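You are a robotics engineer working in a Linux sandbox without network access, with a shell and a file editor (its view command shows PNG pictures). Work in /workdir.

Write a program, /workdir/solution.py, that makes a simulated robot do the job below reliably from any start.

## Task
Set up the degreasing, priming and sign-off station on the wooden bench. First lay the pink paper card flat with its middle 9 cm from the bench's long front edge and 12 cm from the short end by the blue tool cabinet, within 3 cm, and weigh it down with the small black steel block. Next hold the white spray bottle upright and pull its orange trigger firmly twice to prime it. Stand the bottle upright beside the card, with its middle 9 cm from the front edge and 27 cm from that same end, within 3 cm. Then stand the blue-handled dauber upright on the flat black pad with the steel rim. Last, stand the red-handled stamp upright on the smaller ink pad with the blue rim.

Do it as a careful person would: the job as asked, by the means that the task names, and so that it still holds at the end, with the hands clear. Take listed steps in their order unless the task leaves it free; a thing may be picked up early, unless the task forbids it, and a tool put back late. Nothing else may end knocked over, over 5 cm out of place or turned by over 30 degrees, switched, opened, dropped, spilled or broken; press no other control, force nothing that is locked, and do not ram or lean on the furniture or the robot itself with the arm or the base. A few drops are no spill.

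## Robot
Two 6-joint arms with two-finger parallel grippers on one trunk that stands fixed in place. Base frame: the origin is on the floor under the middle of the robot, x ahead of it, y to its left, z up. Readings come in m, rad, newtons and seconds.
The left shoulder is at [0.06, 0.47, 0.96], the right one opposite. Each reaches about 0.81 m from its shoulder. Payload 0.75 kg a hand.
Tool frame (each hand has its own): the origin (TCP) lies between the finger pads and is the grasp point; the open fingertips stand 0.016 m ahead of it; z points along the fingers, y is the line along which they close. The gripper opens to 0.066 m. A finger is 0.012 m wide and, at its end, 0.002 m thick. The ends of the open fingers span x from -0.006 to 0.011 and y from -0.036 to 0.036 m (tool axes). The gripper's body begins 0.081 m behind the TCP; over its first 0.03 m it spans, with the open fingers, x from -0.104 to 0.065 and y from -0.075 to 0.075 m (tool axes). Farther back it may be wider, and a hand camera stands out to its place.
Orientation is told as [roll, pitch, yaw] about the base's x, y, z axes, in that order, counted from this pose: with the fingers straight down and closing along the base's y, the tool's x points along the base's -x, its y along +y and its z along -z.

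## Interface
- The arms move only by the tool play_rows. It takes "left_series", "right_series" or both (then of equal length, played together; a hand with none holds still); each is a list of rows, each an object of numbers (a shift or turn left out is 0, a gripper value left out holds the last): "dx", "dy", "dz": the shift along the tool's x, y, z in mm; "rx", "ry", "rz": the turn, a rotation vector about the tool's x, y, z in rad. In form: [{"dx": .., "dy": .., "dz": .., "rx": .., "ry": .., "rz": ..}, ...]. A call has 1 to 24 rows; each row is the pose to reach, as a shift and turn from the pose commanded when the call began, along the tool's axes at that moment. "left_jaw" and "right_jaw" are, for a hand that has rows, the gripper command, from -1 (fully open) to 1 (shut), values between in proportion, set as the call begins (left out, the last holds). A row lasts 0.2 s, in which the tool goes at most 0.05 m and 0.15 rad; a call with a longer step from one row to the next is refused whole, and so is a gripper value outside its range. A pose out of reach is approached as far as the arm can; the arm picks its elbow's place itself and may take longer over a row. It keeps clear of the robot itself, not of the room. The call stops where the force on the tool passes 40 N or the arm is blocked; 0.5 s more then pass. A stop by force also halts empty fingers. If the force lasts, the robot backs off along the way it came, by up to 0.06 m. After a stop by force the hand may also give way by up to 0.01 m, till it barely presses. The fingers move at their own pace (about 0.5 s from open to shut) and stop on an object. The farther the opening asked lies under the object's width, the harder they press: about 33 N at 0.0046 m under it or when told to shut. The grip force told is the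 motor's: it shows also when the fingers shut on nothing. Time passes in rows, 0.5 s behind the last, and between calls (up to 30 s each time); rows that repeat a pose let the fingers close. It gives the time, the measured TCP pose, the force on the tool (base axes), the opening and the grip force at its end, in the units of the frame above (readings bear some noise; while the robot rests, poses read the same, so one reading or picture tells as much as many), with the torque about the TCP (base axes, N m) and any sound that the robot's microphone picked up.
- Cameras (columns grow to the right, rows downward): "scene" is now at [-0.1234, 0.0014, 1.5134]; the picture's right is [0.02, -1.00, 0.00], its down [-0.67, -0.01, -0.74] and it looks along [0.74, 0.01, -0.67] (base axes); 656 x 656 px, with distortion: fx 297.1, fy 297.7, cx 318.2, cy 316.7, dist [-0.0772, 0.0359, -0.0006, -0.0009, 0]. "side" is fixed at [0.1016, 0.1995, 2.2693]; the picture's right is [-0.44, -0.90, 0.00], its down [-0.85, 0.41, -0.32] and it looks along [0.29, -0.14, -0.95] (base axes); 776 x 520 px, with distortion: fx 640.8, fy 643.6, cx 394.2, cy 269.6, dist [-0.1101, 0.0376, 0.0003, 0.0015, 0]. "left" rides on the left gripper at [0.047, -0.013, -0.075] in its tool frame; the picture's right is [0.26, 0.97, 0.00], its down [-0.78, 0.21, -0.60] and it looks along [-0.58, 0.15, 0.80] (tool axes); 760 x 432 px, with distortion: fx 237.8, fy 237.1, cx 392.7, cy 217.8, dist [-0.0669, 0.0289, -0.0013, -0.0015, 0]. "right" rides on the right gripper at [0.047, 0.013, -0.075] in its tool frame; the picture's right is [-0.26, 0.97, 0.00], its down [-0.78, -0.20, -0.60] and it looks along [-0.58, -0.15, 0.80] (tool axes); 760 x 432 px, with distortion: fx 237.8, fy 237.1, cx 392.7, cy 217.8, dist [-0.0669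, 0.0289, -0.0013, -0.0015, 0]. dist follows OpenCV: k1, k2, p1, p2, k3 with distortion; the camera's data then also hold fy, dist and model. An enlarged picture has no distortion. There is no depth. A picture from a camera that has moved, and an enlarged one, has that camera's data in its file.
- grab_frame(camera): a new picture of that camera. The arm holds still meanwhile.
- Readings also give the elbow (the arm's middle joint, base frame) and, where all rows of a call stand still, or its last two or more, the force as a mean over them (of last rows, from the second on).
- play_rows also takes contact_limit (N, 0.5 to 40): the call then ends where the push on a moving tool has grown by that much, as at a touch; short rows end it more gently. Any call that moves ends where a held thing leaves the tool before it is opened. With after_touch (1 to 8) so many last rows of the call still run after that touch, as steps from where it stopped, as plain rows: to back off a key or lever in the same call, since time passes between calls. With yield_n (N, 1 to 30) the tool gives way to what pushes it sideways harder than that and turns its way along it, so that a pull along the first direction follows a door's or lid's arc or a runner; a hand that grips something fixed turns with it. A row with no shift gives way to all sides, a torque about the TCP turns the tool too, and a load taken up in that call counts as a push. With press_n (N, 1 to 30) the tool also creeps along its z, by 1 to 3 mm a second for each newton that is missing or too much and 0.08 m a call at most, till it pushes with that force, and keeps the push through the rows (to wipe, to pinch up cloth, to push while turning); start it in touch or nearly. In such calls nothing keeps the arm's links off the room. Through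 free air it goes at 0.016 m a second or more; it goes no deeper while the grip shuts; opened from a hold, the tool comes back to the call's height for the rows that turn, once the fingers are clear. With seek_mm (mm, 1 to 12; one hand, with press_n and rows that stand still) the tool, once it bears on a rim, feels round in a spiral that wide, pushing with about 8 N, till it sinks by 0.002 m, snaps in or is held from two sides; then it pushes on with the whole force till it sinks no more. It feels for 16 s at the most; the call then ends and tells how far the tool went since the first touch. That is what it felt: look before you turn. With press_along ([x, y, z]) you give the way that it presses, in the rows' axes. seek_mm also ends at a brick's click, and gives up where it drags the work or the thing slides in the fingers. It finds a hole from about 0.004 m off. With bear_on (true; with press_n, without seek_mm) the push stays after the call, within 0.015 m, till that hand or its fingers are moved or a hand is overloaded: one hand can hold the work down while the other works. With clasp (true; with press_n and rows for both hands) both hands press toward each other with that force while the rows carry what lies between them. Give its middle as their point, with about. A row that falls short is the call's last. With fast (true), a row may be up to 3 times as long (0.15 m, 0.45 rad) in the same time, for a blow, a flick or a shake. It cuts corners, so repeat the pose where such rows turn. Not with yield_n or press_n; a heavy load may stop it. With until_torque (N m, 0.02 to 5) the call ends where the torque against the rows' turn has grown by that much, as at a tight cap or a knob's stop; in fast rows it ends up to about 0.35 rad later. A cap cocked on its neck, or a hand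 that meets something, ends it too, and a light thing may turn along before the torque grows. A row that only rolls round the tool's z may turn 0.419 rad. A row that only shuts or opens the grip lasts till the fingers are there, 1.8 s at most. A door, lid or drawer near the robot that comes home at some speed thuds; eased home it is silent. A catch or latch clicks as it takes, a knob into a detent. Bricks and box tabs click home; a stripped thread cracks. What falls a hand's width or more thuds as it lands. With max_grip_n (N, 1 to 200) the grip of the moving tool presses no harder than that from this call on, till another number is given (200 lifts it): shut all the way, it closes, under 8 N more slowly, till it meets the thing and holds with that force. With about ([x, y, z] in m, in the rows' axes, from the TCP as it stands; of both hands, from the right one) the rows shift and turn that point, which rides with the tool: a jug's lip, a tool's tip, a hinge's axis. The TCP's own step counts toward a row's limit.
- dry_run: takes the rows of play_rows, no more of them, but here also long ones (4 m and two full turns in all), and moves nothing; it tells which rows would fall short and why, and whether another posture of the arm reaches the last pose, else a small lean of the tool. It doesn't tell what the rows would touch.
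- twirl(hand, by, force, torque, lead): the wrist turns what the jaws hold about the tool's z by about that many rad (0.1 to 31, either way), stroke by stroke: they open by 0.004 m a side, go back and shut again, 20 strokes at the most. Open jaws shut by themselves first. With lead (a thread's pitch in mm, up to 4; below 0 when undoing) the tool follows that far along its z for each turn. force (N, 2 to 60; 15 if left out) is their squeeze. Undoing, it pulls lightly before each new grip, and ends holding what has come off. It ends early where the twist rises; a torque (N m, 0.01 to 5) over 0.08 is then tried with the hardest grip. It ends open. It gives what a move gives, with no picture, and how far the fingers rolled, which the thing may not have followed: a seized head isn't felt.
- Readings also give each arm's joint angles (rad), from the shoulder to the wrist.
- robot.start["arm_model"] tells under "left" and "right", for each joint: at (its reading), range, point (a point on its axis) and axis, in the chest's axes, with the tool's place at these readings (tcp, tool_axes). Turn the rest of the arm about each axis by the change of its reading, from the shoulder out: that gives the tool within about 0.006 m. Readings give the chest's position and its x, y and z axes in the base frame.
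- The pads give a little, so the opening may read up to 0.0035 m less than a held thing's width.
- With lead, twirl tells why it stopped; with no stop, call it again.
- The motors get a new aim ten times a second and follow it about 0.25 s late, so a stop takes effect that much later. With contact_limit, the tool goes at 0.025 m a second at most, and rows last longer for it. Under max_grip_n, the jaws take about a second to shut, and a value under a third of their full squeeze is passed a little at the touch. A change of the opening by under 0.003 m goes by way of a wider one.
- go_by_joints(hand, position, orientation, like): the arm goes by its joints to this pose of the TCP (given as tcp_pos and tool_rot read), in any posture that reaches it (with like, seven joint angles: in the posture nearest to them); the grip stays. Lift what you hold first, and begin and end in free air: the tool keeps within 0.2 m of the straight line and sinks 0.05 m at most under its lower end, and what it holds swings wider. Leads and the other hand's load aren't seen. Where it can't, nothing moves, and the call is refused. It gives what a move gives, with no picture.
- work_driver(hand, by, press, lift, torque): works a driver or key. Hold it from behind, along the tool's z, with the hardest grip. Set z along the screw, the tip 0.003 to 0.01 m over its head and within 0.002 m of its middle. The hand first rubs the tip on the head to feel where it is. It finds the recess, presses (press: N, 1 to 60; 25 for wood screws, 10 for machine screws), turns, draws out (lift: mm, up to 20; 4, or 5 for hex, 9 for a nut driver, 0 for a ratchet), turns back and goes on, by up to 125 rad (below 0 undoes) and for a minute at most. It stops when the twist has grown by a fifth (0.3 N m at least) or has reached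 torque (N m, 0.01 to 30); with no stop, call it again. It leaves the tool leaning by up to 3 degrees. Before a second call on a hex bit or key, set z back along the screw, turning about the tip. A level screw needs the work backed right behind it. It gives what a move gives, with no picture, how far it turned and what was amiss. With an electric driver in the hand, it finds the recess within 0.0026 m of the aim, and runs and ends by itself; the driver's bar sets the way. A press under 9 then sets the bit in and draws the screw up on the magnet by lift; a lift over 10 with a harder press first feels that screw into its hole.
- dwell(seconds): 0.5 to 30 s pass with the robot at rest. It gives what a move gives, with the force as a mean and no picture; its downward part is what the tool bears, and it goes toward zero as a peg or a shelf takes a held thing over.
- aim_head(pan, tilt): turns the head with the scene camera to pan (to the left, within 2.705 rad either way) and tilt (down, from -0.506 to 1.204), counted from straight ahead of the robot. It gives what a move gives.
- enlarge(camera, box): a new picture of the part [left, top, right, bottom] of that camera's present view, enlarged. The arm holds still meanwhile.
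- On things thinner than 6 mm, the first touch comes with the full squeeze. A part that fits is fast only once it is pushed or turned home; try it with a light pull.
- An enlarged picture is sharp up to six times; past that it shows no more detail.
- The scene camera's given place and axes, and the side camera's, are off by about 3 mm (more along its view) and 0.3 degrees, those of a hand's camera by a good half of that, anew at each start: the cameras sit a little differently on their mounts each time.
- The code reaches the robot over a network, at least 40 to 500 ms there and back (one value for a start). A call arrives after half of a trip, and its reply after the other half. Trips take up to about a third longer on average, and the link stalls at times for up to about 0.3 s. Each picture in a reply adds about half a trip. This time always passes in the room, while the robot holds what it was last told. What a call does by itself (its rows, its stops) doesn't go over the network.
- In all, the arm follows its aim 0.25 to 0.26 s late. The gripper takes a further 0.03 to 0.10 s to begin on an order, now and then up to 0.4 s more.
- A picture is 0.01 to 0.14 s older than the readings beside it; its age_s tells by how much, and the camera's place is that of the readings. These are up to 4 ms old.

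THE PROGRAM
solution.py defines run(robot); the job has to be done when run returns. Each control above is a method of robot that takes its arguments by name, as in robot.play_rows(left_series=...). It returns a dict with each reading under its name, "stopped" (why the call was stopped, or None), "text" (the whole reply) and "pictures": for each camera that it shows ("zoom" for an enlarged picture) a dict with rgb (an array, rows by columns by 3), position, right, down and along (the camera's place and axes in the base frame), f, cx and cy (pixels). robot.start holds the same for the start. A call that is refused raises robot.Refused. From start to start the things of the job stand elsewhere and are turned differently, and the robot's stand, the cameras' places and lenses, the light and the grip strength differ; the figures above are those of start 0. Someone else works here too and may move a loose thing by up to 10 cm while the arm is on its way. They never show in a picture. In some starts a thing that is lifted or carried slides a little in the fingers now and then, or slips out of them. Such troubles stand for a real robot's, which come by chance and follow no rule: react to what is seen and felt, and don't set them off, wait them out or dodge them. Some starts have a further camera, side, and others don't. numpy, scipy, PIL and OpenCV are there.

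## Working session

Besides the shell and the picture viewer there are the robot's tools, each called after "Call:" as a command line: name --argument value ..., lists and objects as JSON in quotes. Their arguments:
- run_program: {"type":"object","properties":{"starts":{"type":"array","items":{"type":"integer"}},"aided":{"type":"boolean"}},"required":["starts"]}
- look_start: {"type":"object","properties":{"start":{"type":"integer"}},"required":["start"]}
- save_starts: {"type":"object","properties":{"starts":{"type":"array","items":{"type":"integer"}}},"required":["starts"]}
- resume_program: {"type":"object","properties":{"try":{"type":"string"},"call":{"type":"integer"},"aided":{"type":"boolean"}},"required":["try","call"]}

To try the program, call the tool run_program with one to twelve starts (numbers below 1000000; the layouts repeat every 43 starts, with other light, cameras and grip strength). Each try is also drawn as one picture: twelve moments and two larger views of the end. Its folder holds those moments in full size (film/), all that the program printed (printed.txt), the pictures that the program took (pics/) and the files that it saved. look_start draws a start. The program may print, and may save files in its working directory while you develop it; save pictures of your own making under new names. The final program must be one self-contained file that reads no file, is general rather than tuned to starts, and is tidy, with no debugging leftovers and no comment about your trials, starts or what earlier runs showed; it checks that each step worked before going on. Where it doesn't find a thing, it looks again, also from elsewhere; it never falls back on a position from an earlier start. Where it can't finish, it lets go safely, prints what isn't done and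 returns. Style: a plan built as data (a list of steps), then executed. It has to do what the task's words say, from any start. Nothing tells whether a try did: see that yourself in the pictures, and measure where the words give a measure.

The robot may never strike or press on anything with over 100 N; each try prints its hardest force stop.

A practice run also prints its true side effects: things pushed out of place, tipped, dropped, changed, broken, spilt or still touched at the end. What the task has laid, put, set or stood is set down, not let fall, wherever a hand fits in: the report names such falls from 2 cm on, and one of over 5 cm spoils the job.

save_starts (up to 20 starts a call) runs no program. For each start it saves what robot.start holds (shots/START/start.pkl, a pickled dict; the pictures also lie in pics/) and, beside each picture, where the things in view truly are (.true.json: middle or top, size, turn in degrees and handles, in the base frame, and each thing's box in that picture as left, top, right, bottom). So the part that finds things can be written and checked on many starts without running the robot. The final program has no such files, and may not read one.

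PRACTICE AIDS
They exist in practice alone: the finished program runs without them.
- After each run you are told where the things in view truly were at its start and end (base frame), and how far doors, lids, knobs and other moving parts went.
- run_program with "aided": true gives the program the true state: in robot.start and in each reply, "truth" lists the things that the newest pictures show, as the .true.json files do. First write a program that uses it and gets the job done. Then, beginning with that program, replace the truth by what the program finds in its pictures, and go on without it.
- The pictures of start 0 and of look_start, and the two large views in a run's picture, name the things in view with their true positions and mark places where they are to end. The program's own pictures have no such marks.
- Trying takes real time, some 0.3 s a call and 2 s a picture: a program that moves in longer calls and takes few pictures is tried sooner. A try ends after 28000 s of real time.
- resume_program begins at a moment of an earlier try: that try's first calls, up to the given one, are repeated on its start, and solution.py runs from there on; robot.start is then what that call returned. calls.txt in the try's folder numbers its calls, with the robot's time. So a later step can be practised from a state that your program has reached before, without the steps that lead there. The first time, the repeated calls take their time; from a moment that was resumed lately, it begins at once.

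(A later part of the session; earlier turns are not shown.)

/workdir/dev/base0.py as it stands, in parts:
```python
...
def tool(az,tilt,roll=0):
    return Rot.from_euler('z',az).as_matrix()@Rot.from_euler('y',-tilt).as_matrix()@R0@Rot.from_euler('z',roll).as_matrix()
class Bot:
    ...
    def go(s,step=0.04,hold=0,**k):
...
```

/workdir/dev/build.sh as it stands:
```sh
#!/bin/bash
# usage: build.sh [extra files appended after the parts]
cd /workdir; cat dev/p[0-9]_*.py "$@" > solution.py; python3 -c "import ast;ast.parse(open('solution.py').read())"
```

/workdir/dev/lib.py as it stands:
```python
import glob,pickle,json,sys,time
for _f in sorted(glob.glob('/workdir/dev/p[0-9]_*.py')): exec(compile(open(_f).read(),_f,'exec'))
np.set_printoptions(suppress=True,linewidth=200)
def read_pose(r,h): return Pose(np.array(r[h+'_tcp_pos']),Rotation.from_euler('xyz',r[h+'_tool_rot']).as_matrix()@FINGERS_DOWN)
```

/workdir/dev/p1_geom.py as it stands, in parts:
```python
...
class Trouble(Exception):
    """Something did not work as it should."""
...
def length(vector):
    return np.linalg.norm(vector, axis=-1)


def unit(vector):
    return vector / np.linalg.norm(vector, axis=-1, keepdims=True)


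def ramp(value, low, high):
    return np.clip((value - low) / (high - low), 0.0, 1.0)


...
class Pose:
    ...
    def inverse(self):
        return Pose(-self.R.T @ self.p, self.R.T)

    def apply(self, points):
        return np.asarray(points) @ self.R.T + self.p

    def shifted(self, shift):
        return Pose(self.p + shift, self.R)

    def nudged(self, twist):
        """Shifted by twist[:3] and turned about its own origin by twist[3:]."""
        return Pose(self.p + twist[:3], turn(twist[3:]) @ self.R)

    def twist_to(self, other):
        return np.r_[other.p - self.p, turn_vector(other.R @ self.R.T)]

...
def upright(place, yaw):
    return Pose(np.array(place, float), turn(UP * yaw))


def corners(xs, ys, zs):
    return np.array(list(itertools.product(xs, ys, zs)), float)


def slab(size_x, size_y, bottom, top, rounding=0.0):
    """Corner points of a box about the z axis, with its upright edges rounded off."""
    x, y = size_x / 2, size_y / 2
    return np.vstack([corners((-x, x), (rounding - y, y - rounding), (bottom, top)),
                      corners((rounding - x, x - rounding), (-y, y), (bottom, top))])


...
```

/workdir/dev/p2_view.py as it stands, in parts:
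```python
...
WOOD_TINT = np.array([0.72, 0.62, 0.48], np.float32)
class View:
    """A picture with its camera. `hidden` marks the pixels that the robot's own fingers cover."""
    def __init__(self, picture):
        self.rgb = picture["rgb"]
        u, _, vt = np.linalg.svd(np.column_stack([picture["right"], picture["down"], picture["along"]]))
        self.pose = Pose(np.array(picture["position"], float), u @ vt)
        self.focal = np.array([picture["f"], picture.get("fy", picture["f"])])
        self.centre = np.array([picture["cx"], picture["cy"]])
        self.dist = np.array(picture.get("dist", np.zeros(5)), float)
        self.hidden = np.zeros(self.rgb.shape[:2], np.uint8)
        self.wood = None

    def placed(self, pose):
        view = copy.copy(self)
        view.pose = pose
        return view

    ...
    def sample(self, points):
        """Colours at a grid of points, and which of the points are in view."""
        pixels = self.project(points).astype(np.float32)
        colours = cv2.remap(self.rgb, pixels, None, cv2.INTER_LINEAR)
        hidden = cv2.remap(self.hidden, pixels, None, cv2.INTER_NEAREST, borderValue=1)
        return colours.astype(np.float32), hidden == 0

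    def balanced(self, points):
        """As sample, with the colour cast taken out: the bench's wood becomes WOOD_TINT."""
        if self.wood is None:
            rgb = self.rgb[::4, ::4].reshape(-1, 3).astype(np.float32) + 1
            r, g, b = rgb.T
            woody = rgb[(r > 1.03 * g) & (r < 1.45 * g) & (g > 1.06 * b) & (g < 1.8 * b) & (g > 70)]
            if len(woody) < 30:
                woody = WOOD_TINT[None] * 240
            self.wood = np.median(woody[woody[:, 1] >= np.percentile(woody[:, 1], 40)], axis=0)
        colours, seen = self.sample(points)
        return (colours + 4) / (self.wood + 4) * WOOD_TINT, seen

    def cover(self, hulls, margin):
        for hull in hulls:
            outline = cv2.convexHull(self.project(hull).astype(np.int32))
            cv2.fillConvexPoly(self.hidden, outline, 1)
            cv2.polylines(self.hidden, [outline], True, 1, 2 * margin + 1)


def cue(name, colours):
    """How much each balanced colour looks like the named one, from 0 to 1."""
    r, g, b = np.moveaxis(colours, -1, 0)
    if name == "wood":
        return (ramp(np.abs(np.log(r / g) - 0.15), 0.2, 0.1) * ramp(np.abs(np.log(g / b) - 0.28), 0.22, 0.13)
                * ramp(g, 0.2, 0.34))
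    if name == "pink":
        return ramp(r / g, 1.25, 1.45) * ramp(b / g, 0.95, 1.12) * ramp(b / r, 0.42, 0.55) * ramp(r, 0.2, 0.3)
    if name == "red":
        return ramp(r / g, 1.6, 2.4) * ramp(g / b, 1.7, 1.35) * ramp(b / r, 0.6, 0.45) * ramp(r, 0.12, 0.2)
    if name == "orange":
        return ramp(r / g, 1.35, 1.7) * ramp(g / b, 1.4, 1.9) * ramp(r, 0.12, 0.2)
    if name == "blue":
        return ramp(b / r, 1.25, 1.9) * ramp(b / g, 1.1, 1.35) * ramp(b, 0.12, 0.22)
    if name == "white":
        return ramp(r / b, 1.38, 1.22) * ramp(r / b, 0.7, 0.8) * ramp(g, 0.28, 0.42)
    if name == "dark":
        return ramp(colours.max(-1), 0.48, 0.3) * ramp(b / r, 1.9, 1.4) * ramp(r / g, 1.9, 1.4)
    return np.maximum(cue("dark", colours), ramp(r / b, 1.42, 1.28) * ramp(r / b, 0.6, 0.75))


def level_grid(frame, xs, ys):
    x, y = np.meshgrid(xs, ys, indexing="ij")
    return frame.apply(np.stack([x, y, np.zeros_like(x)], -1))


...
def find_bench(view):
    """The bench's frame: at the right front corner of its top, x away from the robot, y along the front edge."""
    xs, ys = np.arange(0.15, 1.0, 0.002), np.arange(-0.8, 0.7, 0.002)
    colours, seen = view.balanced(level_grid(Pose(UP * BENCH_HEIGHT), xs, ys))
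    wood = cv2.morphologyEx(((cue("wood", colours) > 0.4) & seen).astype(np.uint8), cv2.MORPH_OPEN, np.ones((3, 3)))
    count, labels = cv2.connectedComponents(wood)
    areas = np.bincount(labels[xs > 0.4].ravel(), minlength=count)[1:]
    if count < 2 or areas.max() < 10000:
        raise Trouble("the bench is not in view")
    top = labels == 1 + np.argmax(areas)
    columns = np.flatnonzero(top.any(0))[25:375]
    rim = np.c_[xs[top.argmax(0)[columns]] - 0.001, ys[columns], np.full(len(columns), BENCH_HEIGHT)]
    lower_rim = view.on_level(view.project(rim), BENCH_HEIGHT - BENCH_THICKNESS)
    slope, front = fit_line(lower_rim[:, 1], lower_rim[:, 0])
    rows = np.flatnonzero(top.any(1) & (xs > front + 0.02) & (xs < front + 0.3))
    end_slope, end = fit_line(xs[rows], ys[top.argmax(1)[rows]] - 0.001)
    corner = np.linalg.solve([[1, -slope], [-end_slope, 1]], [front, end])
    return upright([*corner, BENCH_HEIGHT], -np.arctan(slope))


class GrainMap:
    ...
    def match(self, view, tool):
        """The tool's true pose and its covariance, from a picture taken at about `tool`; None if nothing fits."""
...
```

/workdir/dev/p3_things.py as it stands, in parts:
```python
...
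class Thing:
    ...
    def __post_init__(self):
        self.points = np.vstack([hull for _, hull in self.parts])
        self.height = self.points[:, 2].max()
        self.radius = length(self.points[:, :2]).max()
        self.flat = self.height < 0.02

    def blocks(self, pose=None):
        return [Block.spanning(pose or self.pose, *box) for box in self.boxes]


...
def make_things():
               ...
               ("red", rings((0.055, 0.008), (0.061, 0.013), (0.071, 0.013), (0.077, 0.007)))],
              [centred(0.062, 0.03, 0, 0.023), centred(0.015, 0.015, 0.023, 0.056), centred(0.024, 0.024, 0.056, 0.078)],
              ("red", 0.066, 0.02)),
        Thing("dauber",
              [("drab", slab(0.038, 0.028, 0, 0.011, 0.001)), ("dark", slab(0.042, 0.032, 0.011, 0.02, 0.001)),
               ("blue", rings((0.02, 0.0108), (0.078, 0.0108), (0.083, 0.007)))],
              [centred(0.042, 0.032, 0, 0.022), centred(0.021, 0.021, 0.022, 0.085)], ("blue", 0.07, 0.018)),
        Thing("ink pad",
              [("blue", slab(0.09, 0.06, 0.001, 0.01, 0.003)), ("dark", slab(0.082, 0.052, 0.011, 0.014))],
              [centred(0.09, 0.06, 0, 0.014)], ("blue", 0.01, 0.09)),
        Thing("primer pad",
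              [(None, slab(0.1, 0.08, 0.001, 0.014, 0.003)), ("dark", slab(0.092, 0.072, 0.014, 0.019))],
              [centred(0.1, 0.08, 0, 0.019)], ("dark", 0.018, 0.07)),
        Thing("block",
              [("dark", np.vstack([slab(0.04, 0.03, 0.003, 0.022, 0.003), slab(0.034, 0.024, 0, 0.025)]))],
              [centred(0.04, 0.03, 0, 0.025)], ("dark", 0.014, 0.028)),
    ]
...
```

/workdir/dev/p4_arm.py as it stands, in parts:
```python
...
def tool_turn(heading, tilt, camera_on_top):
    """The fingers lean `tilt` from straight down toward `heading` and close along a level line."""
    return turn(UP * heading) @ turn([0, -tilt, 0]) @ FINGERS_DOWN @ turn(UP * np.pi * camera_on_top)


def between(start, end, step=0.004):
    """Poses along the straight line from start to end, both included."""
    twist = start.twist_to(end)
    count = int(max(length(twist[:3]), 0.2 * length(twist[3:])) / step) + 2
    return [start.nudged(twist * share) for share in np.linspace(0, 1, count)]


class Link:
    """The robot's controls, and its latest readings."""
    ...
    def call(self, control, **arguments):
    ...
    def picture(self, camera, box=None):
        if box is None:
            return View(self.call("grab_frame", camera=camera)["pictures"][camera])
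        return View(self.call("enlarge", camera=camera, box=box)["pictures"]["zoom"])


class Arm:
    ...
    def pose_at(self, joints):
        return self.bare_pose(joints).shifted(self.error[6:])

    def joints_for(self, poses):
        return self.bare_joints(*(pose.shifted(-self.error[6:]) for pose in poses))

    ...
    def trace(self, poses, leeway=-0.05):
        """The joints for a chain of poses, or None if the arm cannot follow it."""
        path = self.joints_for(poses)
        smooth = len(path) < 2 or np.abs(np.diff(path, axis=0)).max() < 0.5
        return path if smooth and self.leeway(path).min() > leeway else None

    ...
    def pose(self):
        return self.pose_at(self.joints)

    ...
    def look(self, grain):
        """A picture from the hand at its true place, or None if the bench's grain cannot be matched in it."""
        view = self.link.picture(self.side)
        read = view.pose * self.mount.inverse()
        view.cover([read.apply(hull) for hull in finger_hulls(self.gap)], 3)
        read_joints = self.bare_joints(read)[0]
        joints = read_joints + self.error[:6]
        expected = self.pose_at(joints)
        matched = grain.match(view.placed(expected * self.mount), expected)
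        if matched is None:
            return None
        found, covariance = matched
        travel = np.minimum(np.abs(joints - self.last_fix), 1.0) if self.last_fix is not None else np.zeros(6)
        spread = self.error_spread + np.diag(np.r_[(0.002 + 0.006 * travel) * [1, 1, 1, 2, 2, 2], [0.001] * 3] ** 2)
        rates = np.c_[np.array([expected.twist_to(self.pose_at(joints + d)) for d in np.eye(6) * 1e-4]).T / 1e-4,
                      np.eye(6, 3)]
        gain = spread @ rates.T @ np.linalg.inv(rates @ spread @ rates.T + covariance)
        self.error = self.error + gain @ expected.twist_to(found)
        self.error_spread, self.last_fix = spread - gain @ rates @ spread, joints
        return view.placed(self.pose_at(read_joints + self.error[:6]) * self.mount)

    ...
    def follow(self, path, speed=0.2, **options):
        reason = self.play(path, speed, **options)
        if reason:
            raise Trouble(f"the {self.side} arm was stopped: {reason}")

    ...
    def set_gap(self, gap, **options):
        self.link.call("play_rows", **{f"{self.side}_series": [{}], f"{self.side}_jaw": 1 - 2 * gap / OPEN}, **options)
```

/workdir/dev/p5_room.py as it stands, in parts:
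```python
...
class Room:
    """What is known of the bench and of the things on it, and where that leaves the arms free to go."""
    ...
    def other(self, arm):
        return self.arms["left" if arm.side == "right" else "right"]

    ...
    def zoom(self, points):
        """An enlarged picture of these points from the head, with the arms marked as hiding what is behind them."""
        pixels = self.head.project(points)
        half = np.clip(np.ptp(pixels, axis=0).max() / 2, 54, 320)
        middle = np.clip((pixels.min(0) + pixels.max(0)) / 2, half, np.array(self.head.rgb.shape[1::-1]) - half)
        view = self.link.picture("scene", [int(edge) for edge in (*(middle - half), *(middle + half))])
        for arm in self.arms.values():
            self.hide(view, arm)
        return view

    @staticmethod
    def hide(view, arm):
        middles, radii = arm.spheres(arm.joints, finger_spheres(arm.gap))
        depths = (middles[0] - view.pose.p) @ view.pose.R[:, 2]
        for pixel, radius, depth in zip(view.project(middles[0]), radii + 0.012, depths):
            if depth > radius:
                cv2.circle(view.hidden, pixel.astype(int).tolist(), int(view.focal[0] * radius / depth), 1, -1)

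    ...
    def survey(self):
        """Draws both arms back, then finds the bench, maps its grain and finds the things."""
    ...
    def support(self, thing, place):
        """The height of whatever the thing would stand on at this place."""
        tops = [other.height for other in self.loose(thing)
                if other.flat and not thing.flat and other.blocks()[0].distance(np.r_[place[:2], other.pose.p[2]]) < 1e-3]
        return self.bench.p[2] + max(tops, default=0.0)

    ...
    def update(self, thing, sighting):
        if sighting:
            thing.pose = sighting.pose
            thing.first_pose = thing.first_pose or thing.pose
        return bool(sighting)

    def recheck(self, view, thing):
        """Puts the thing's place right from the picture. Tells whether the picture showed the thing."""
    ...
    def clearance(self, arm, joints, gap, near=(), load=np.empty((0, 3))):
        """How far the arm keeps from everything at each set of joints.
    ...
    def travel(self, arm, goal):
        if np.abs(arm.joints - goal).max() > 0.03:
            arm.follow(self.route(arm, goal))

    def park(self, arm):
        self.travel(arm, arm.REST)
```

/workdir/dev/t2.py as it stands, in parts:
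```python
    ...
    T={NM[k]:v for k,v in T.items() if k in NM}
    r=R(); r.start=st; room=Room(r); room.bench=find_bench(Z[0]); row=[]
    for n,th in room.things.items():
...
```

```bash
cd /workdir; cat > dev/t3.py <<'E'
exec(open('/workdir/dev/lib.py').read())
ims=[]
for s in (1,2,3):
    st,log=pickle.load(open(f'runs/006_start{s}/log.pkl','rb'))
    T={t['name']:t for t in st['truth']}
    for n,k,r,c in log[:3]: T.update({t['name']:t for t in r['truth']})
    Z=[View(r['pictures']['zoom']) for n,k,r,c in log if n=='enlarge']
    c=np.array(T['index card']['centre']); g=level_grid(Pose(c),np.linspace(-.05,.05,20),np.linspace(-.03,.03,12))
    for z in Z[:2]:
        col,_=z.balanced(g); print(s,np.median(col.reshape(-1,3),0).round(2),np.median(z.sample(g)[0].reshape(-1,3),0),z.wood,cue('pink',col).mean().round(2))
    ims.append(Z[1].rgb[::2,::2,::-1])
cv2.imwrite('m.png',np.hstack(ims))
# card colour in all starts
rows=[]
for s in range(46):
    st=pickle.load(open(f'shots/{s}/start.pkl','rb'))
    for cam in ('scene','left','right'):
        f=glob.glob(f'shots/{s}/pics/*{cam}.true.json')
        T={t['name']:t for t in (lambda j:j if isinstance(j,list) else j['things'])(json.load(open(f[0])))}
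        if 'index card' not in T or cam!='scene': continue
        v=View(st['pictures'][cam]); c=np.array(T['index card']['centre']); g=level_grid(Pose(c),np.linspace(-.05,.05,20),np.linspace(-.03,.03,12))
        col,_=v.balanced(g); col=col.reshape(-1,3); col=col[col[:,0]>0.45]
        if len(col)>30: m=np.median(col,0); rows.append(np.r_[s,m,m[0]/m[1],m[2]/m[1],m[2]/m[0],v.wood])
print(np.array(rows).round(2))
E
python3 dev/t3.py
```

```text
1 [0.85 0.54 0.61] [191. 120. 138.] [162. 138. 108.] 0.98
1 [0.87 0.55 0.62] [195. 120. 139.] [160. 136. 106.] 0.9
2 [0.92 0.59 0.6 ] [205. 129. 141.] [159. 135. 112.] 0.38
2 [0.86 0.54 0.61] [208. 128. 140.] [174. 147. 109.] 0.94
3 [0.89 0.56 0.58] [202. 119. 127.] [163. 131. 105.] 0.44
3 [0.88 0.54 0.62] [206. 118. 126.] [168. 136.  96.] 0.97
[[  0.     0.77   0.48   0.55   1.59   1.14   0.71 152.   138.5  115.  ]
 [  1.     0.86   0.54   0.62   1.58   1.14   0.72 155.   133.   104.  ]
 [  2.     1.01   0.59   0.55   1.72   0.93   0.54 143.   135.   123.  ]
 [  3.     0.94   0.54   0.52   1.74   0.95   0.55 150.   133.   115.  ]
 [  4.     0.8    0.51   0.56   1.57   1.1    0.7  160.   140.   112.  ]
 [  5.     1.08   0.63   0.61   1.7    0.95   0.56 144.   133.   115.  ]
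 [  6.     0.77   0.49   0.55   1.58   1.13   0.71 171.   147.   118.  ]
 [  7.     0.88   0.56   0.63   1.58   1.14   0.72 134.   120.    95.  ]
 [  8.     0.72   0.46   0.5    1.56   1.09   0.7  180.   161.   137.  ]
 [  9.     0.83   0.53   0.59   1.55   1.11   0.72 168.   155.   126.  ]
 [ 10.     0.99   0.57   0.54   1.73   0.95   0.55 147.   133.   122.  ]
 [ 11.     1.01   0.6    0.55   1.68   0.92   0.55 163.   150.   136.  ]
 [ 12.     0.83   0.53   0.6    1.57   1.14   0.72 169.   142.   117.  ]
 [ 13.     0.81   0.53   0.58   1.54   1.11   0.72 205.   176.   144.  ]
 [ 14.     0.97   0.56   0.53   1.73   0.96   0.55 153.   136.   123.  ]
 [ 15.     0.89   0.52   0.5    1.73   0.98   0.57 142.   127.   114.  ]
 [ 16.     1.01   0.62   0.6    1.64   0.97   0.6  159.   142.   120.  ]
 [ 17.     0.68   0.42   0.47   1.63   1.13   0.69 189.   159.   126.  ]
 [ 18.     0.8    0.5    0.58   1.59   1.15   0.72 149.   139.   113.  ]
 [ 19.     0.85   0.54   0.62   1.58   1.15   0.73 151.   130.   102.  ]
 [ 20.     0.8    0.51   0.58   1.58   1.14   0.72 156.   132.   103.  ]
 [ 21.     0.76   0.47   0.53   1.62   1.14   0.7  150.   133.   104.  ]
 [ 22.     0.88   0.56   0.64   1.58   1.15   0.73 153.   137.   110.  ]
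 [ 23.     0.8    0.51   0.58   1.57   1.15   0.73 156.   141.   112.  ]
 [ 24.     0.88   0.57   0.63   1.53   1.1    0.72 173.   147.   118.  ]
 [ 25.     0.96   0.55   0.52   1.76   0.95   0.54 132.   117.   103.  ]
 [ 26.     0.89   0.55   0.55   1.62   1.     0.62 159.   143.   123.  ]
 [ 27.     0.96   0.56   0.54   1.72   0.97   0.56 134.   124.   111.  ]
 [ 28.     0.82   0.47   0.45   1.75   0.96   0.55 154.   133.   113.  ]
 [ 29.     0.87   0.57   0.62   1.54   1.1    0.71 179.   150.   120.  ]
 [ 30.     0.8    0.51   0.58   1.57   1.15   0.73 158.   138.   108.  ]
 [ 31.     0.81   0.52   0.59   1.56   1.13   0.72 183.   157.   135.  ]
 [ 32.     0.97   0.56   0.53   1.74   0.95   0.55 151.   142.   128.  ]
 [ 33.     0.78   0.5    0.57   1.58   1.15   0.73 152.   126.   101.  ]
 [ 34.     0.81   0.51   0.58   1.59   1.14   0.72 150.   125.    99.  ]
 [ 35.     0.79   0.5    0.57   1.57   1.14   0.72 175.   157.   124.  ]
 [ 36.     0.84   0.53   0.61   1.59   1.16   0.73 161.   144.   112.  ]
 [ 37.     0.81   0.51   0.58   1.59   1.14   0.72 160.   138.   116.  ]
 [ 38.     0.82   0.53   0.59   1.56   1.13   0.72 151.   141.   116.  ]
 [ 39.     0.81   0.5    0.58   1.6    1.16   0.72 156.   138.   109.  ]
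 [ 40.     0.86   0.56   0.6    1.54   1.08   0.7  184.   166.   139.  ]
 [ 41.     0.83   0.53   0.6    1.56   1.13   0.72 150.   126.    99.  ]
 [ 42.     0.82   0.51   0.56   1.6    1.1    0.68 161.   137.   110.  ]
 [ 43.     0.93   0.57   0.54   1.64   0.96   0.58 180.   167.   147.  ]
 [ 44.     0.83   0.53   0.61   1.58   1.15   0.73 159.   143.   113.  ]
 [ 45.     0.87   0.55   0.62   1.57   1.13   0.72 147.   133.   112.  ]]
```

View /workdir/m.png

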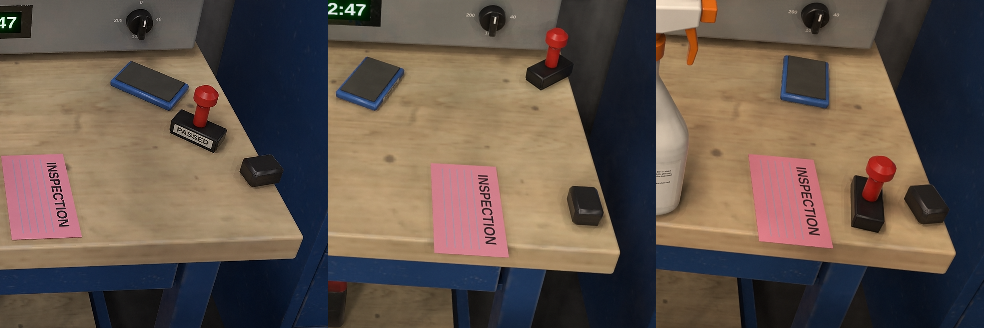

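```bash
cd /workdir; python3 - <<'E'
s=open('dev/p2_view.py').read()
old=s[s.index("    def balanced(self, points):"):s.index("    def cover(self, hulls, margin):")]
new='''    def balance_on(self, bench):
        """Notes what colour the bench's wood has in this picture."""
        colours, seen = self.sample(level_grid(bench, np.arange(0.005, 0.3, 0.005), np.arange(0.005, 1.0, 0.005)))
        rgb = colours[seen] + 1
        r, g, b = rgb.T
        woody = rgb[(r > 1.03 * g) & (r < 1.45 * g) & (g > 1.06 * b) & (g < 1.8 * b) & (g > 45)]
        if len(woody) > 30:
            self.wood = np.median(woody[woody[:, 1] >= np.percentile(woody[:, 1], 30)], axis=0)

    def balanced(self, points):
        """As sample, with the colour cast taken out: the bench's wood becomes WOOD_TINT."""
        colours, seen = self.sample(points)
        return (colours + 4) / (self.wood + 4) * WOOD_TINT, seen

'''
s=s.replace(old,new).replace("self.wood = None","self.wood = WOOD_TINT * 230")
s=s.replace('''    xs, ys = np.arange(0.15, 1.0, 0.002), np.arange(-0.8, 0.7, 0.002)
''','''    view.balance_on(Pose(np.array([0.4, -0.2, BENCH_HEIGHT])))
    xs, ys = np.arange(0.15, 1.0, 0.002), np.arange(-0.8, 0.7, 0.002)
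''')
s=s.replace("ramp(b / g, 0.95, 1.12) * ramp(b / r, 0.42, 0.55)","ramp(b / g, 0.9, 1.06) * ramp(b / r, 0.42, 0.55)")
open('dev/p2_view.py','w').write(s)
s=open('dev/p4_arm.py').read()
s=s.replace('''        matched = grain.match(view.placed(expected * self.mount), expected)
''','''        view.pose = expected * self.mount
        view.balance_on(grain.bench)
        matched = grain.match(view, expected)
''')
open('dev/p4_arm.py','w').write(s)
s=open('dev/p5_room.py').read()
s=s.replace('''            self.hide(view, arm)
        return view
''','''            self.hide(view, arm)
        if self.bench:
            view.balance_on(self.bench)
        return view
''')
open('dev/p5_room.py','w').write(s)
E
sed -i 's/room.bench=find_bench(Z\[0\]); row=\[\]/room.bench=find_bench(Z[0]); row=[]; [z.balance_on(room.bench) for z in Z]/' dev/t2.py
sed -i 's/^np.set_printoptions(suppress=True,linewidth=200)/np.set_printoptions(suppress=True,linewidth=200,legacy="1.25")/' dev/lib.py
python3 dev/t2.py | grep -v "^  "
```

```text
card (0.95, 1.0, array([ 4.4, -3.3])) 0.46
bottle (0.9, 0.77, array([2.2, 1.5])) 2.91
stamp (0.89, 1.0, array([ 3. , -4.1])) 0.47
dauber (0.79, 1.0, array([8.4, 2.2])) 1.07
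ink pad (0.87, 1.0, array([ 7.3, -5.3])) 0.89
primer pad (0.95, 0.99, array([ 2. , -1.2])) 0.73
block (0.94, 0.58, array([ 2.4, -5.1])) 0.58
['card', 'stamp', 'ink pad', 'block'] 0.24
['card', 'bottle', 'primer pad'] 0.21
['dauber', 'primer pad'] 0.18
card (0.98, 1.0, array([ 2.6, -2.8])) 0.3
bottle (0.9, 0.78, array([3.1, 4.4])) 3.16
stamp (0.87, 0.87, array([ 5.2, -5.4])) 0.87
dauber (0.8, 1.0, array([5.2, 5.7])) 1.03
ink pad (0.73, 1.0, array([ 8.2, -0.8])) 0.19
primer pad (0.89, 1.0, array([4.1, 1.2])) 0.88
block (0.91, 1.0, array([ 1.6, -4.5])) 0.57
['card', 'stamp', 'ink pad', 'block'] 0.22
['bottle', 'ink pad', 'primer pad'] 0.23
['dauber', 'primer pad'] 0.16
card (0.98, 1.0, array([ 7.4, -3.9])) 0.41
bottle (0.86, 0.77, array([4. , 0.7])) 3.4
stamp (0.83, 1.0, array([ 5.6, -3.9])) 0.52
dauber (0.69, 1.0, array([13.2,  2.7])) 1.07
ink pad (0.75, 1.0, array([11. , -5.9])) 0.92
primer pad (0.9, 1.0, array([ 9.8, -2. ])) 0.78
block (0.94, 0.73, array([ 4.7, -4. ])) 0.56
['card', 'stamp', 'ink pad', 'block'] 0.23
['bottle'] 0.11
['dauber', 'primer pad'] 0.15
```

View /workdir/m.png

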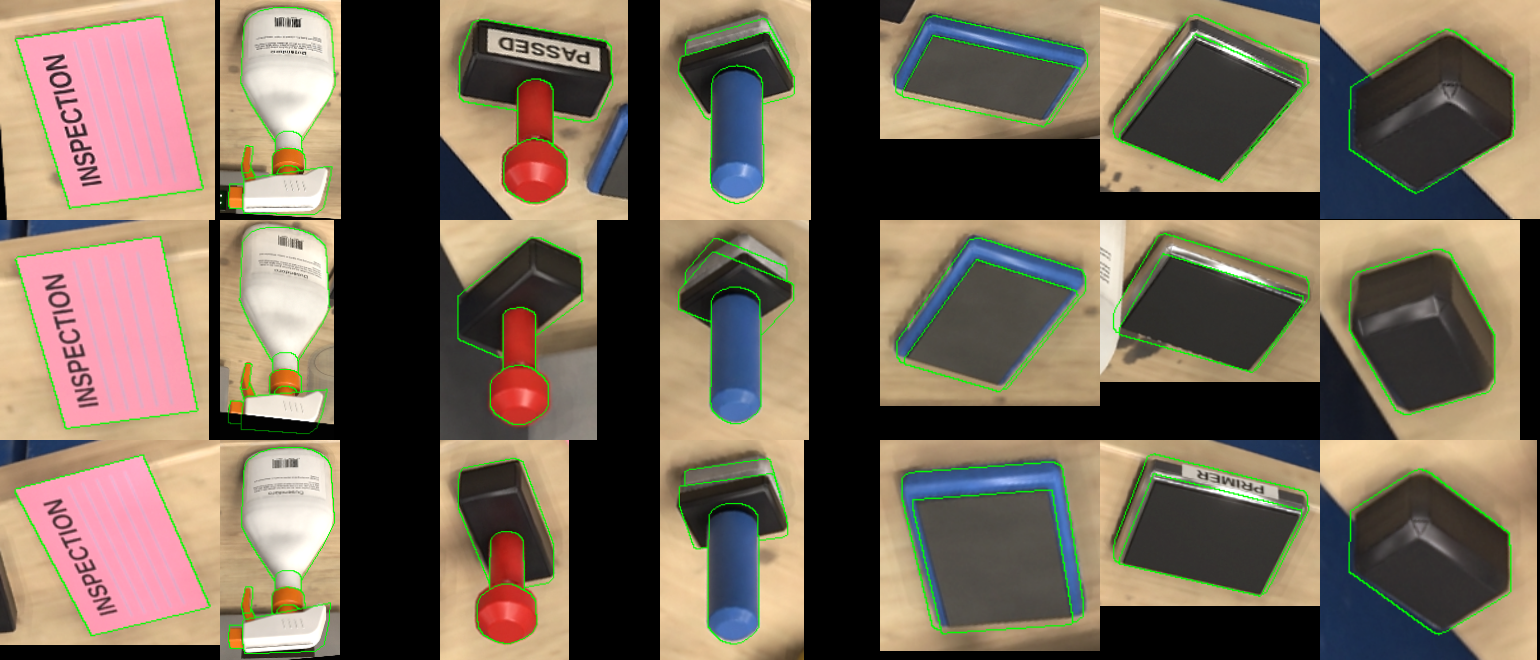

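```bash
cd /workdir; python3 - <<'E'
s=open('dev/p3_things.py').read()
s=s.replace('''[("blue", slab(0.09, 0.06, 0.001, 0.01, 0.003)), ("dark", slab(0.082, 0.052, 0.011, 0.014))]''','''[("blue", slab(0.09, 0.06, 0.001, 0.01, 0.003)), ("dark", slab(0.08, 0.05, 0.012, 0.013))]''')
s=s.replace('''    def blocks(self, pose=None):
''','''        self.skin = np.vstack([corners(*(np.linspace(low, high, int((high - low) / 0.025) + 2) for low, high in box))
                               for box in self.boxes])

    def blocks(self, pose=None):
''').replace('''self.height < 0.02

        self.skin''','''self.height < 0.02
        self.skin''')
open('dev/p3_things.py','w').write(s)
E
cat > dev/p6_handle.py <<'E'


# ---------------------------------------------------------------- picking up and setting down

STAND_OFF = Pose(np.array([0.0, 0.0, -0.06]))
UNDERFOOT = ("bench", "card")


@dataclass
class Hold:
    """How a thing is gripped: where on its axis, how far ahead of the TCP that is, and from which directions."""
    height: float
    depth: float
    width: float
    tilts: tuple
    headings: tuple
    lifts: tuple = (0.02, 0.045, 0.1)

    def grips(self):
        """Poses of the tool in the thing's frame."""
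        turns = [tool_turn(np.radians(heading), np.radians(tilt), camera_on_top)
                 for heading in self.headings for tilt in self.tilts for camera_on_top in (False, True)]
        return [Pose(UP * self.height - axes @ [FINGERTIP[0], 0, self.depth], axes) for axes in turns]

    @property
    def opening(self):
        return min(self.width + 0.032, OPEN)


ALL_ROUND = tuple(range(0, 360, 15))
HOLDS = {
    "block": Hold(0.015, 0.006, 0.03, (0, 15, 30, 45), (0, 180)),
    "stamp": Hold(0.066, 0.002, 0.026, (15, 30, 45, 60, 75), ALL_ROUND),
    "dauber": Hold(0.062, 0.002, 0.022, (15, 30, 45, 60), ALL_ROUND),
    "bottle": Hold(0.199, 0.004, 0.027, (80, 90), (-30, -20, -10, 0, 10, 20, 30), lifts=(0.015, 0.035)),
}


@dataclass
class Move:
    """Which arm takes a thing in which grip, and the pose in which it is to be left."""
    arm: Arm
    grip: Pose
    goal: Pose


def comfort(room, arm, tools, gap, near):
    """How well the arm can work at each of these tool poses, about 1 at best; minus infinity where it cannot."""
    at, before = arm.joints_for(tools), arm.joints_for([tool * STAND_OFF for tool in tools])
    leeway = np.minimum(arm.leeway(at), arm.leeway(before))
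    able = (leeway > 0.03) & (np.abs(at - before).max(1) < 1.0)
    clear = np.zeros(len(tools))
    if able.any():
        clear[able] = np.minimum(room.clearance(arm, at[able], gap, near),
                                 room.clearance(arm, before[able], gap, near[:1]))
    looking_down = -np.array([tool.R[2] for tool in tools]) @ arm.mount.R[:, 2]
    score = 0.5 * ramp(clear, 0, 0.03) + 0.25 * ramp(leeway, 0, 0.3) + 0.25 * ramp(looking_down, 0.2, 0.85)
    return np.where(able & (clear > 0.003) & (looking_down > 0.2), score, -np.inf)


def carry_way(room, arm, thing, grip, start, goal, lifts):
    """Joints that carry the thing from just above `start` to just above `goal`, as low as is free; or None."""
    load, gap = grip.inverse().apply(thing.skin), HOLDS[thing.name].width
    for lift in lifts:
        level = max(start.p[2], goal.p[2]) + lift
        first, last = (pose.shifted(UP * (level - pose.p[2])) for pose in (start, goal))
        ends = arm.joints_for([first * grip, last * grip])
        needed = min(0.012, room.clearance(arm, ends, gap, (*UNDERFOOT, thing.name), load).min() - 0.002)
        if needed < 0.001:
            continue
        half_way = first.nudged(first.twist_to(last) / 2)
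        aside = unit(np.cross(UP, last.p - first.p + [1e-6, 0, 0]))
        for detour in (0, 0.03, -0.03, 0.06, -0.06, 0.1, -0.1):
            via = half_way.shifted(aside * detour)
            path = arm.trace([pose * grip for pose in between(first, via, 0.008) + between(via, last, 0.008)], 0.0)
            if path is not None and room.clearance(arm, path, gap, (*UNDERFOOT, thing.name), load).min() > needed:
                return path
    return None


def choose_move(room, thing, goals, arms, grips=None):
    """The best way to take the thing to one of the goals, which are (pose, liking) pairs."""
    hold = HOLDS[thing.name]
    grips = grips or hold.grips()
    likings = np.array([liking - 0.06 * length(thing.pose.twist_to(goal)[3:]) for goal, liking in goals])
    choices = []
    for arm in arms:
        taking = (np.ones(len(grips)) if arm.held else
                  comfort(room, arm, [thing.pose * grip for grip in grips], hold.opening, (thing.name, *UNDERFOOT)))
        for index in np.argsort(-taking)[:60]:
            if np.isfinite(taking[index]):
                leaving = comfort(room, arm, [goal * grips[index] for goal, _ in goals], hold.opening,
                                  (thing.name, *UNDERFOOT))
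                scores = np.minimum(leaving, taking[index]) + (leaving + taking[index]) / 2 + likings
                choices += [(scores[best], Move(arm, grips[index], goals[best][0]))
                            for best in np.argsort(-scores)[:4] if np.isfinite(scores[best])]
    choices.sort(key=lambda choice: -choice[0])
    for lifts in hold.lifts[:1], hold.lifts[1:]:
        for _, move in choices[:25]:
            if carry_way(room, move.arm, thing, move.grip, thing.pose, move.goal, lifts) is not None:
                return move
    raise Trouble(f"no way was found to move the {thing.name}")


def look_at(room, arm, thing):
    """Looks from the hand, and tells whether the picture showed the thing, whose place it puts right."""
    view = room.look(arm)
    return view is not None and room.recheck(view, thing)


def reach_for(room, arm, thing, grip, gap):
    """Brings the open hand to its grip. Tells False, with the hand still clear, if the thing has been moved."""
    room.park(room.other(arm))
    planned = thing.pose
    if abs(arm.gap - gap) > 0.004:
        arm.set_gap(gap)
    room.travel(arm, arm.joints_for([thing.pose * grip * STAND_OFF])[0])
    for share in 0.5, 0.0:
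        if not look_at(room, arm, thing):
            raise Trouble(f"the {arm.side} hand does not see the {thing.name}")
        change = planned.twist_to(thing.pose)
        if length(change[:3]) > 0.015 or length(change[3:]) > 0.35:
            return False
        arm.move(thing.pose * grip * Pose(STAND_OFF.p * share), within=0.002 + 0.006 * share)
    return True


def pick_up(room, thing, choose):
    """Grips the thing as `choose()` says, and gives that Move."""
    hold = HOLDS[thing.name]
    for _ in range(4):
        move = choose()
        if reach_for(room, move.arm, thing, move.grip, hold.opening):
            break
    else:
        raise Trouble(f"the {thing.name} does not stay in its place")
    arm = move.arm
    arm.set_gap(0.0)
    if abs(arm.gap - hold.width) > 0.008:
        raise Trouble(f"the grip on the {thing.name} failed")
    in_hand = arm.pose.inverse() * thing.pose
    arm.held, arm.grip = thing, in_hand.shifted([0, -in_hand.apply(UP * hold.height)[1], 0]).inverse()
    return move


def check_hold(arm):
    thing = arm.held
    if arm.gap < HOLDS[thing.name].width - 0.012:
        thing.pose = upright([*(arm.pose * arm.grip.inverse()).p[:2], thing.pose.p[2]], thing.pose.yaw)
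        arm.held = None
        raise Trouble(f"the {thing.name} slipped out of the hand")


def carry(room, arm, goal):
    """Carries the held thing to just above the goal."""
    thing = arm.held
    path = carry_way(room, arm, thing, arm.grip, thing.pose, goal, HOLDS[thing.name].lifts)
    if path is None:
        raise Trouble(f"no free way was found for the {thing.name}")
    arm.move(arm.pose_at(path[0]))
    check_hold(arm)
    arm.follow(path, speed=0.12)
    check_hold(arm)
    thing.pose = goal


def let_go(room, arm):
    thing = arm.held
    now = arm.pose * arm.grip.inverse()
    thing.pose = upright([*now.p[:2], room.support(thing, now.p)], now.yaw)
    arm.held = None
    arm.set_gap(HOLDS[thing.name].opening)
    arm.move(arm.pose * STAND_OFF)


def set_down(room, arm, goal):
    """Lowers the held thing from just above the goal until it stands, and lets go."""
    arm.move(goal.shifted(UP * 0.007) * arm.grip, within=0.003)
    check_hold(arm)
    arm.move(goal.shifted(UP * -0.003) * arm.grip, speed=0.02)
    let_go(room, arm)
E
cat > dev/dbg.py <<'E'


import pickle, traceback, time as _time, functools
np.set_printoptions(suppress=True, linewidth=200, precision=3, legacy="1.25")
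_NM={'index card':'card','setting block':'block','spray bottle':'bottle','primer dauber':'dauber','rubber stamp':'stamp','ink pad':'ink pad','primer pad':'primer pad'}
_G={'n':0,'truth':{},'room':None,'pic':0}
_F=open('trace.txt','w')
def note(*a): print(f"[{_G['n']}]",*a,file=_F,flush=True)
def mm(v): return (np.array(v)*1000).round(1)
_call=Link.call
def _dcall(self,control,**k):
    _G['n']+=1
    r=_call(self,control,**k)
    for t in r.get('truth') or []:
        if t['name'] in _NM: _G['truth'][_NM[t['name']]]=t
    if control in('play_rows','dwell'):
        h='left' if 'left_series' in k else 'right'
        extra={a:b for a,b in r.items() if not a.startswith(('left_','right_','chest','head')) and a not in('text','time','pictures','truth','stopped')}
        o={a:(np.round(b,2) if not isinstance(b,bool) else b) for a,b in k.items() if 'series' not in a}
        note(control[:4],h[0],len(k.get(h+'_series',[])),o or '','t',r['time'],'F',r[h+'_force'],'gap',r[h+'_finger_gap'],r[h+'_grasp_force'],r['stopped'] or '',extra or '')
    return r
Link.call=_dcall
_play=Arm.play
def _dplay(self,path,*a,**k):
    r=_play(self,path,*a,**k); e=self.pose_at(np.array(path)[-1]).twist_to(self.pose)
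    note('   at',mm(self.pose.p-[0,0,.9]),'miss',mm(e[:3]),np.degrees(e[3:]).round(1),'dq',mm(self.joints-np.array(path)[-1]).round(0))
    return r
Arm.play=_dplay
_look=Arm.look
def _dlook(self,grain):
    p=self.pose; t=_time.process_time(); v=_look(self,grain); e=p.twist_to(self.pose); _G['pic']+=1
    note('look',self.side,'FAILED' if v is None else '', 'fix',mm(e[:3]),np.degrees(e[3:]).round(1),'err',mm(self.error).round(0),round(_time.process_time()-t,1))
    if v is not None and _G['room']:
        rm=_G['room']
        pickle.dump(dict(view=v.__dict__|{'pose':(v.pose.p,v.pose.R)},side=self.side,tool=(self.pose.p,self.pose.R),gap=self.gap,held=self.held and self.held.name,grip=self.grip and (self.grip.p,self.grip.R),bench=(rm.bench.p,rm.bench.R),things={n:(t.pose.p,t.pose.R) for n,t in rm.things.items() if t.pose},truth=dict(_G['truth'])),open(f"look{_G['n']:03d}.pkl",'wb'))
    return v
Arm.look=_dlook
_fit=fit_thing
def fit_thing(view,thing,guess,*a,**k):
    s=_fit(view,thing,guess,*a,**k)
    if not k.get('any_turn'):
        t=_G['truth'].get(thing.name)
        note('  fit',thing.name,round(s.fit,2),round(s.in_view,2),'moved',mm(s.pose.p-guess.p)[:2],round(np.degrees(guess.twist_to(s.pose)[5])),*(('true',mm(s.pose.p-t['centre'])[:2]) if t else ()))
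    return s
_init=Room.__init__
def _dinit(self,robot):
    _init(self,robot); _G['room']=self
    for t in robot.start.get('truth') or []:
        if t['name'] in _NM: _G['truth'][_NM[t['name']]]=t
Room.__init__=_dinit
_choose=choose_move
def choose_move(room,thing,*a,**k):
    t=_time.process_time(); m=_choose(room,thing,*a,**k); z=(thing.pose*m.grip).R
    note('choose',thing.name,m.arm.side,'head',round(np.degrees(np.arctan2(z[1,2],z[0,2]))),'tilt',round(np.degrees(np.arccos(-z[2,2]))),'top',z[2,0]>0,'turn',round(np.degrees(thing.pose.twist_to(m.goal)[5])),'goal',mm(room.bench.inverse().apply(m.goal.p)),round(_time.process_time()-t,1))
    return m
_tinit=Trouble.__init__
def _dt(self,*a): _tinit(self,*a); note('TROUBLE',*a)
Trouble.__init__=_dt
E
cat > dev/x1.py <<'E'

def turns(place, step=15): return [(upright(place,np.radians(a)),0.0) for a in range(0,360,step)]
def run(robot):
    room=Room(robot); T=room.things
    try:
        room.survey()
        note({n:(t.pose and mm(room.bench.inverse().apply(t.pose.p))[:2]) for n,t in T.items()})
        card=T['card']; arm=room.arms['right']
        hold=Hold(0.012,0.016,0.05,(0,15,30,45),ALL_ROUND,(0.0,)); HOLDS['card']=hold
        goal=upright(room.bench.apply([.09,.12,0]),card.pose.yaw)
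        m=choose_move(room,card,[(goal,0)],[arm])
        reach_for(room,arm,card,m.grip,0.05)
        down=(arm.pose.R.T@-UP).tolist()
        arm.move((card.pose*m.grip).shifted(-UP*0.011),speed=0.02)
        room.link.call('play_rows',right_series=[{}]*6,press_n=7,press_along=down); note(mm(arm.pose.apply(FINGERTIP)))
        look_at(room,arm,card)
        d=goal.p-card.pose.p
        arm.move(arm.pose.shifted(d),press_n=7,press_along=down)
        card.pose=goal
        look_at(room,arm,card)
        arm.move(arm.pose.shifted(UP*0.04))
        look_at(room,arm,card)
        for n,on,side in (('block','card','right'),('dauber','primer pad','left'),('stamp','ink pad','right')):
            th=T[n]; arm=room.arms[side]
            m=pick_up(room,th,lambda:choose_move(room,th,turns(T[on].pose.apply(UP*T[on].height)),[arm]))
            carry(room,arm,m.goal); look_at(room,arm,T[on])
            set_down(room,arm,upright(T[on].pose.apply(UP*T[on].height),m.goal.yaw)); look_at(room,arm,th)
        room.park(arm)
    except Exception:
        note(traceback.format_exc()); print(traceback.format_exc()[-300:])
E
sed -i 's/^cd \/workdir; cat/cd \/workdir; cat/' dev/build.sh; bash dev/build.sh dev/dbg.py dev/x1.py
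```

```text
(no output)
```

Call:
run_program --starts '[0]' --aided true

```text
start 0: the program ran to its end; ended at 27 s after 14 calls; force stops 0; side effects: none; picture: runs/007_start0/film.png
truly, at the start (base frame, m): index card middle [0.465, -0.085, 0.901], turned 180.0 degrees; fitting bench top top [0.73, 0.85, 0.9], turned -90.0 degrees; setting block middle [0.451, -0.327, 0.912], turned 18.0 degrees; spray bottle middle [0.418, 0.055, 1.035], turned 90.0 degrees; spray bottle trigger middle [0.418, 0.019, 1.125], turned to -0.0 degrees (shut 0.0, open 20.0); primer dauber middle [0.421, 0.372, 0.942], turned 98.0 degrees; primer pad middle [0.513, 0.131, 0.909], turned -98.0 degrees; rubber stamp middle [0.581, -0.167, 0.939], turned 151.0 degrees; ink pad middle [0.597, -0.247, 0.907], turned 176.0 degrees
truly, at the end (base frame, m): index card middle [0.536, -0.045, 0.901], turned 178.0 degrees; fitting bench top top [0.73, 0.85, 0.9], turned -90.0 degrees; setting block middle [0.451, -0.327, 0.912], turned 18.0 degrees; spray bottle middle [0.418, 0.055, 1.035], turned 90.0 degrees; spray bottle trigger middle [0.418, 0.019, 1.125], turned to -0.0 degrees (shut 0.0, open 20.0); primer dauber middle [0.421, 0.372, 0.942], turned 98.0 degrees; primer pad middle [0.513, 0.131, 0.909], turned -98.0 degrees; rubber stamp middle [0.581, -0.167, 0.939], turned 151.0 degrees; ink pad middle [0.597, -0.247, 0.907], turned 176.0 degrees; warming oven heat dial middle [0.694, -0.24, 0.972], turned to -0.0 degrees (shut 0.0, open 270.0); plastic cup middle [0.5, 0.56, 0.95], turned 180.0 degrees; right fitting bench drawer middle [0.597, 0.111, 0.777], slid to 0.0 (shut 0.0, open 0.465); kitchen scale tare button middle [0.464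, 0.725, 0.919], slid to -0.0 (shut 0.0, open 0.002); warming oven door middle [0.711, -0.134, 1.215], turned to 0.0 degrees (shut 0.0, open 110.0); measuring jug middle [0.68, 0.24, 0.972], turned 20.0 degrees; adhesive nozzle middle [0.64, 0.505, 0.93], turned 180.0 degrees
truly, parts that move: spray bottle trigger turns from 0 (shut) to 20 (open) degrees: -0 at the start, -0 to -0 on the way, -0 at the end; kitchen scale tare button slides from 0 (shut) to 2 (open) mm: -0 at the start, -0 to -0 on the way, -0 at the end; warming oven heat dial turns from 0 (shut) to 270 (open) degrees: -0 at the start, -0 to -0 on the way, -0 at the end; right fitting bench drawer slides from 0 (shut) to 465 (open) mm: 0 at the start, 0 to 0 on the way, 0 at the end; warming oven door turns from 0 (shut) to 110 (open) degrees: 0 at the start, 0 to 0 on the way, 0 at the end
^
  File "solution.py", line 799, in move
    self.follow(self.line_to(pose), speed, **options)
                ~~~~~~~~~~~~^^^^^^
  File "solution.py", line 794, in line_to
    raise Trouble(f"the {self.side} arm cannot go straight there")
<run_path>.Trouble: the right arm cannot go straight there
```

```bash
cd /workdir; ls runs/007_start0 runs/007_start0/pics; cut -c1-200 runs/007_start0/trace.txt | grep -v "^  *File\|^    \|^ *[~^]"
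```

```text
runs/007_start0:
calls.txt
film
film.png
look011.pkl
look014.pkl
pics
printed.txt
solution.py
trace.txt

runs/007_start0/pics:
000_left.json
000_left.png
000_right.json
000_right.png
000_scene.json
000_scene.png
000_side.json
000_side.png
004_zoom.json
004_zoom.png
005_zoom.json
005_zoom.png
006_zoom.json
006_zoom.png
007_zoom.json
007_zoom.png
008_zoom.json
008_zoom.png
013_right.json
013_right.png
017_right.json
017_right.png
[1] play l 21  t 4.9 F [-1.4, -1.3, 3.8] gap 0.0659 0.0  {"left joints allow a turn about the tool's z of": [2.967, -2.967]}
[1]    at [266.6 536.7 245.3] miss [-5.4  1.1  0.9] [-0.4 -0.8 -0.5] dq [-33. -21.  11.  22.  -1. -35.]
[2] play r 21  t 9.8 F [-2.6, 1.3, 1.5] gap 0.0659 0.1  {"right joints allow a turn about the tool's z of": [2.967, -2.967]}
[2]    at [ 267.4 -534.5  244.3] miss [-4.7  1.1  0. ] [ 0.9 -0.9  0.9] dq [-31. -21.  14.  32.  -2. -37.]
[7]   fit card 0.95 1.0 moved [-0.3 -0.5] 0 true [5.7 2.2]
[7]   fit stamp 0.91 1.0 moved [0. 0.] 0 true [6.2 1.1]
[7]   fit ink pad 0.75 1.0 moved [-2.   0.9] 0 true [5.1 0.8]
[7]   fit block 0.95 0.83 moved [-1.2  0.5] 0 true [1.5 1.1]
[7]   fit bottle 0.91 0.75 moved [-1.3 -0.1] 0 true [3.8 6.8]
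[7]   fit primer pad 0.62 0.96 moved [-2.6 -3.8] 0 true [ 1.7 31.8]
[7]   fit dauber 0.79 1.0 moved [ 0.1 -0.9] 0 true [10.6 10.7]
[7] {'card': array([ 82.7, 264.8]), 'bottle': array([ 33.3, 409.3]), 'stamp': array([199.6, 182.1]), 'dauber': array([ 41.9, 730.1]), 'ink pad': array([214.7, 101.9]), 'primer pad': array([125.9, 510.
[7] choose card right head 90 tilt 15 top True turn 0 goal [ 90. 120.   0.] 0.4
[8] play l 1  t 19.5 F [-7.4, -0.6, -9.8] gap 0.0659 0.0  {"left joints allow a turn about the tool's z of": [2.967, -2.967]}
[8]    at [276.2 536.5 240.4] miss [ 4.2  0.9 -4. ] [-0.7  1.   0.1] dq [-5. 22. -3.  7.  0. -0.]
[9] play r 1 {'right_jaw': -0.52} t 20.5 F [-0.8, 3.0, 0.6] gap 0.0503 0.1  {"right joints allow a turn about the tool's z of": [2.967, -2.967]}
[10] play r 15  t 24.1 F [-17.8, -13.0, -4.5] gap 0.0503 0.0  {"right joints allow a turn about the tool's z of": [0.698, -5.236]}
[10]    at [ 473.  -105.4   76.7] miss [ 2.3  0.  -7.9] [-0.8  1.1 -0.1] dq [ -3.  29. -26.  -0.  20.   4.]
[11] look right  fix [ 6.  -1.6  7.2] [ 2.7  2.3 -0.1] err [-16.  -1.  -3.  63.  11. -12.   9.  -4.   3.] 0.7
[11]   fit card 0.96 0.89 moved [-1.4  0.9] 0 true [4.3 3.1]
[12] play r 3  t 26.1 F [21.0, 16.8, 1.5] gap 0.0503 0.0  {"right joints allow a turn about the tool's z of": [0.698, -5.236]}
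[12]    at [470.3 -98.5  42.9] miss [  1.   -1.7 -12.7] [-0.8  0.8  0.2] dq [-4. 21.  4.  0. -4. -8.]
[13] play r 2  t 27.1 F [2.4, 2.0, -7.5] gap 0.0503 0.0  {"right joints allow a turn about the tool's z of": [0.698, -5.236]}
[13]    at [468.7 -97.2  54. ] miss [-0.5 -0.5 -1.6] [-0.5  0.1 -0.1] dq [ 2.  2. -0. -7.  4.  6.]
[14] look right  fix [-0.1 -0.2 -1. ] [ 0.1  0.3 -0.1] err [-16.  -1.  -2.  67.  12. -12.   9.  -4.   2.] 0.6
[14]   fit card 0.94 0.69 moved [71.6 39.7] -2 true [4.8 2.8]
[14] TROUBLE the right arm cannot go straight there
[14] Traceback (most recent call last):
<run_path>.Trouble: the right arm cannot go straight there
```

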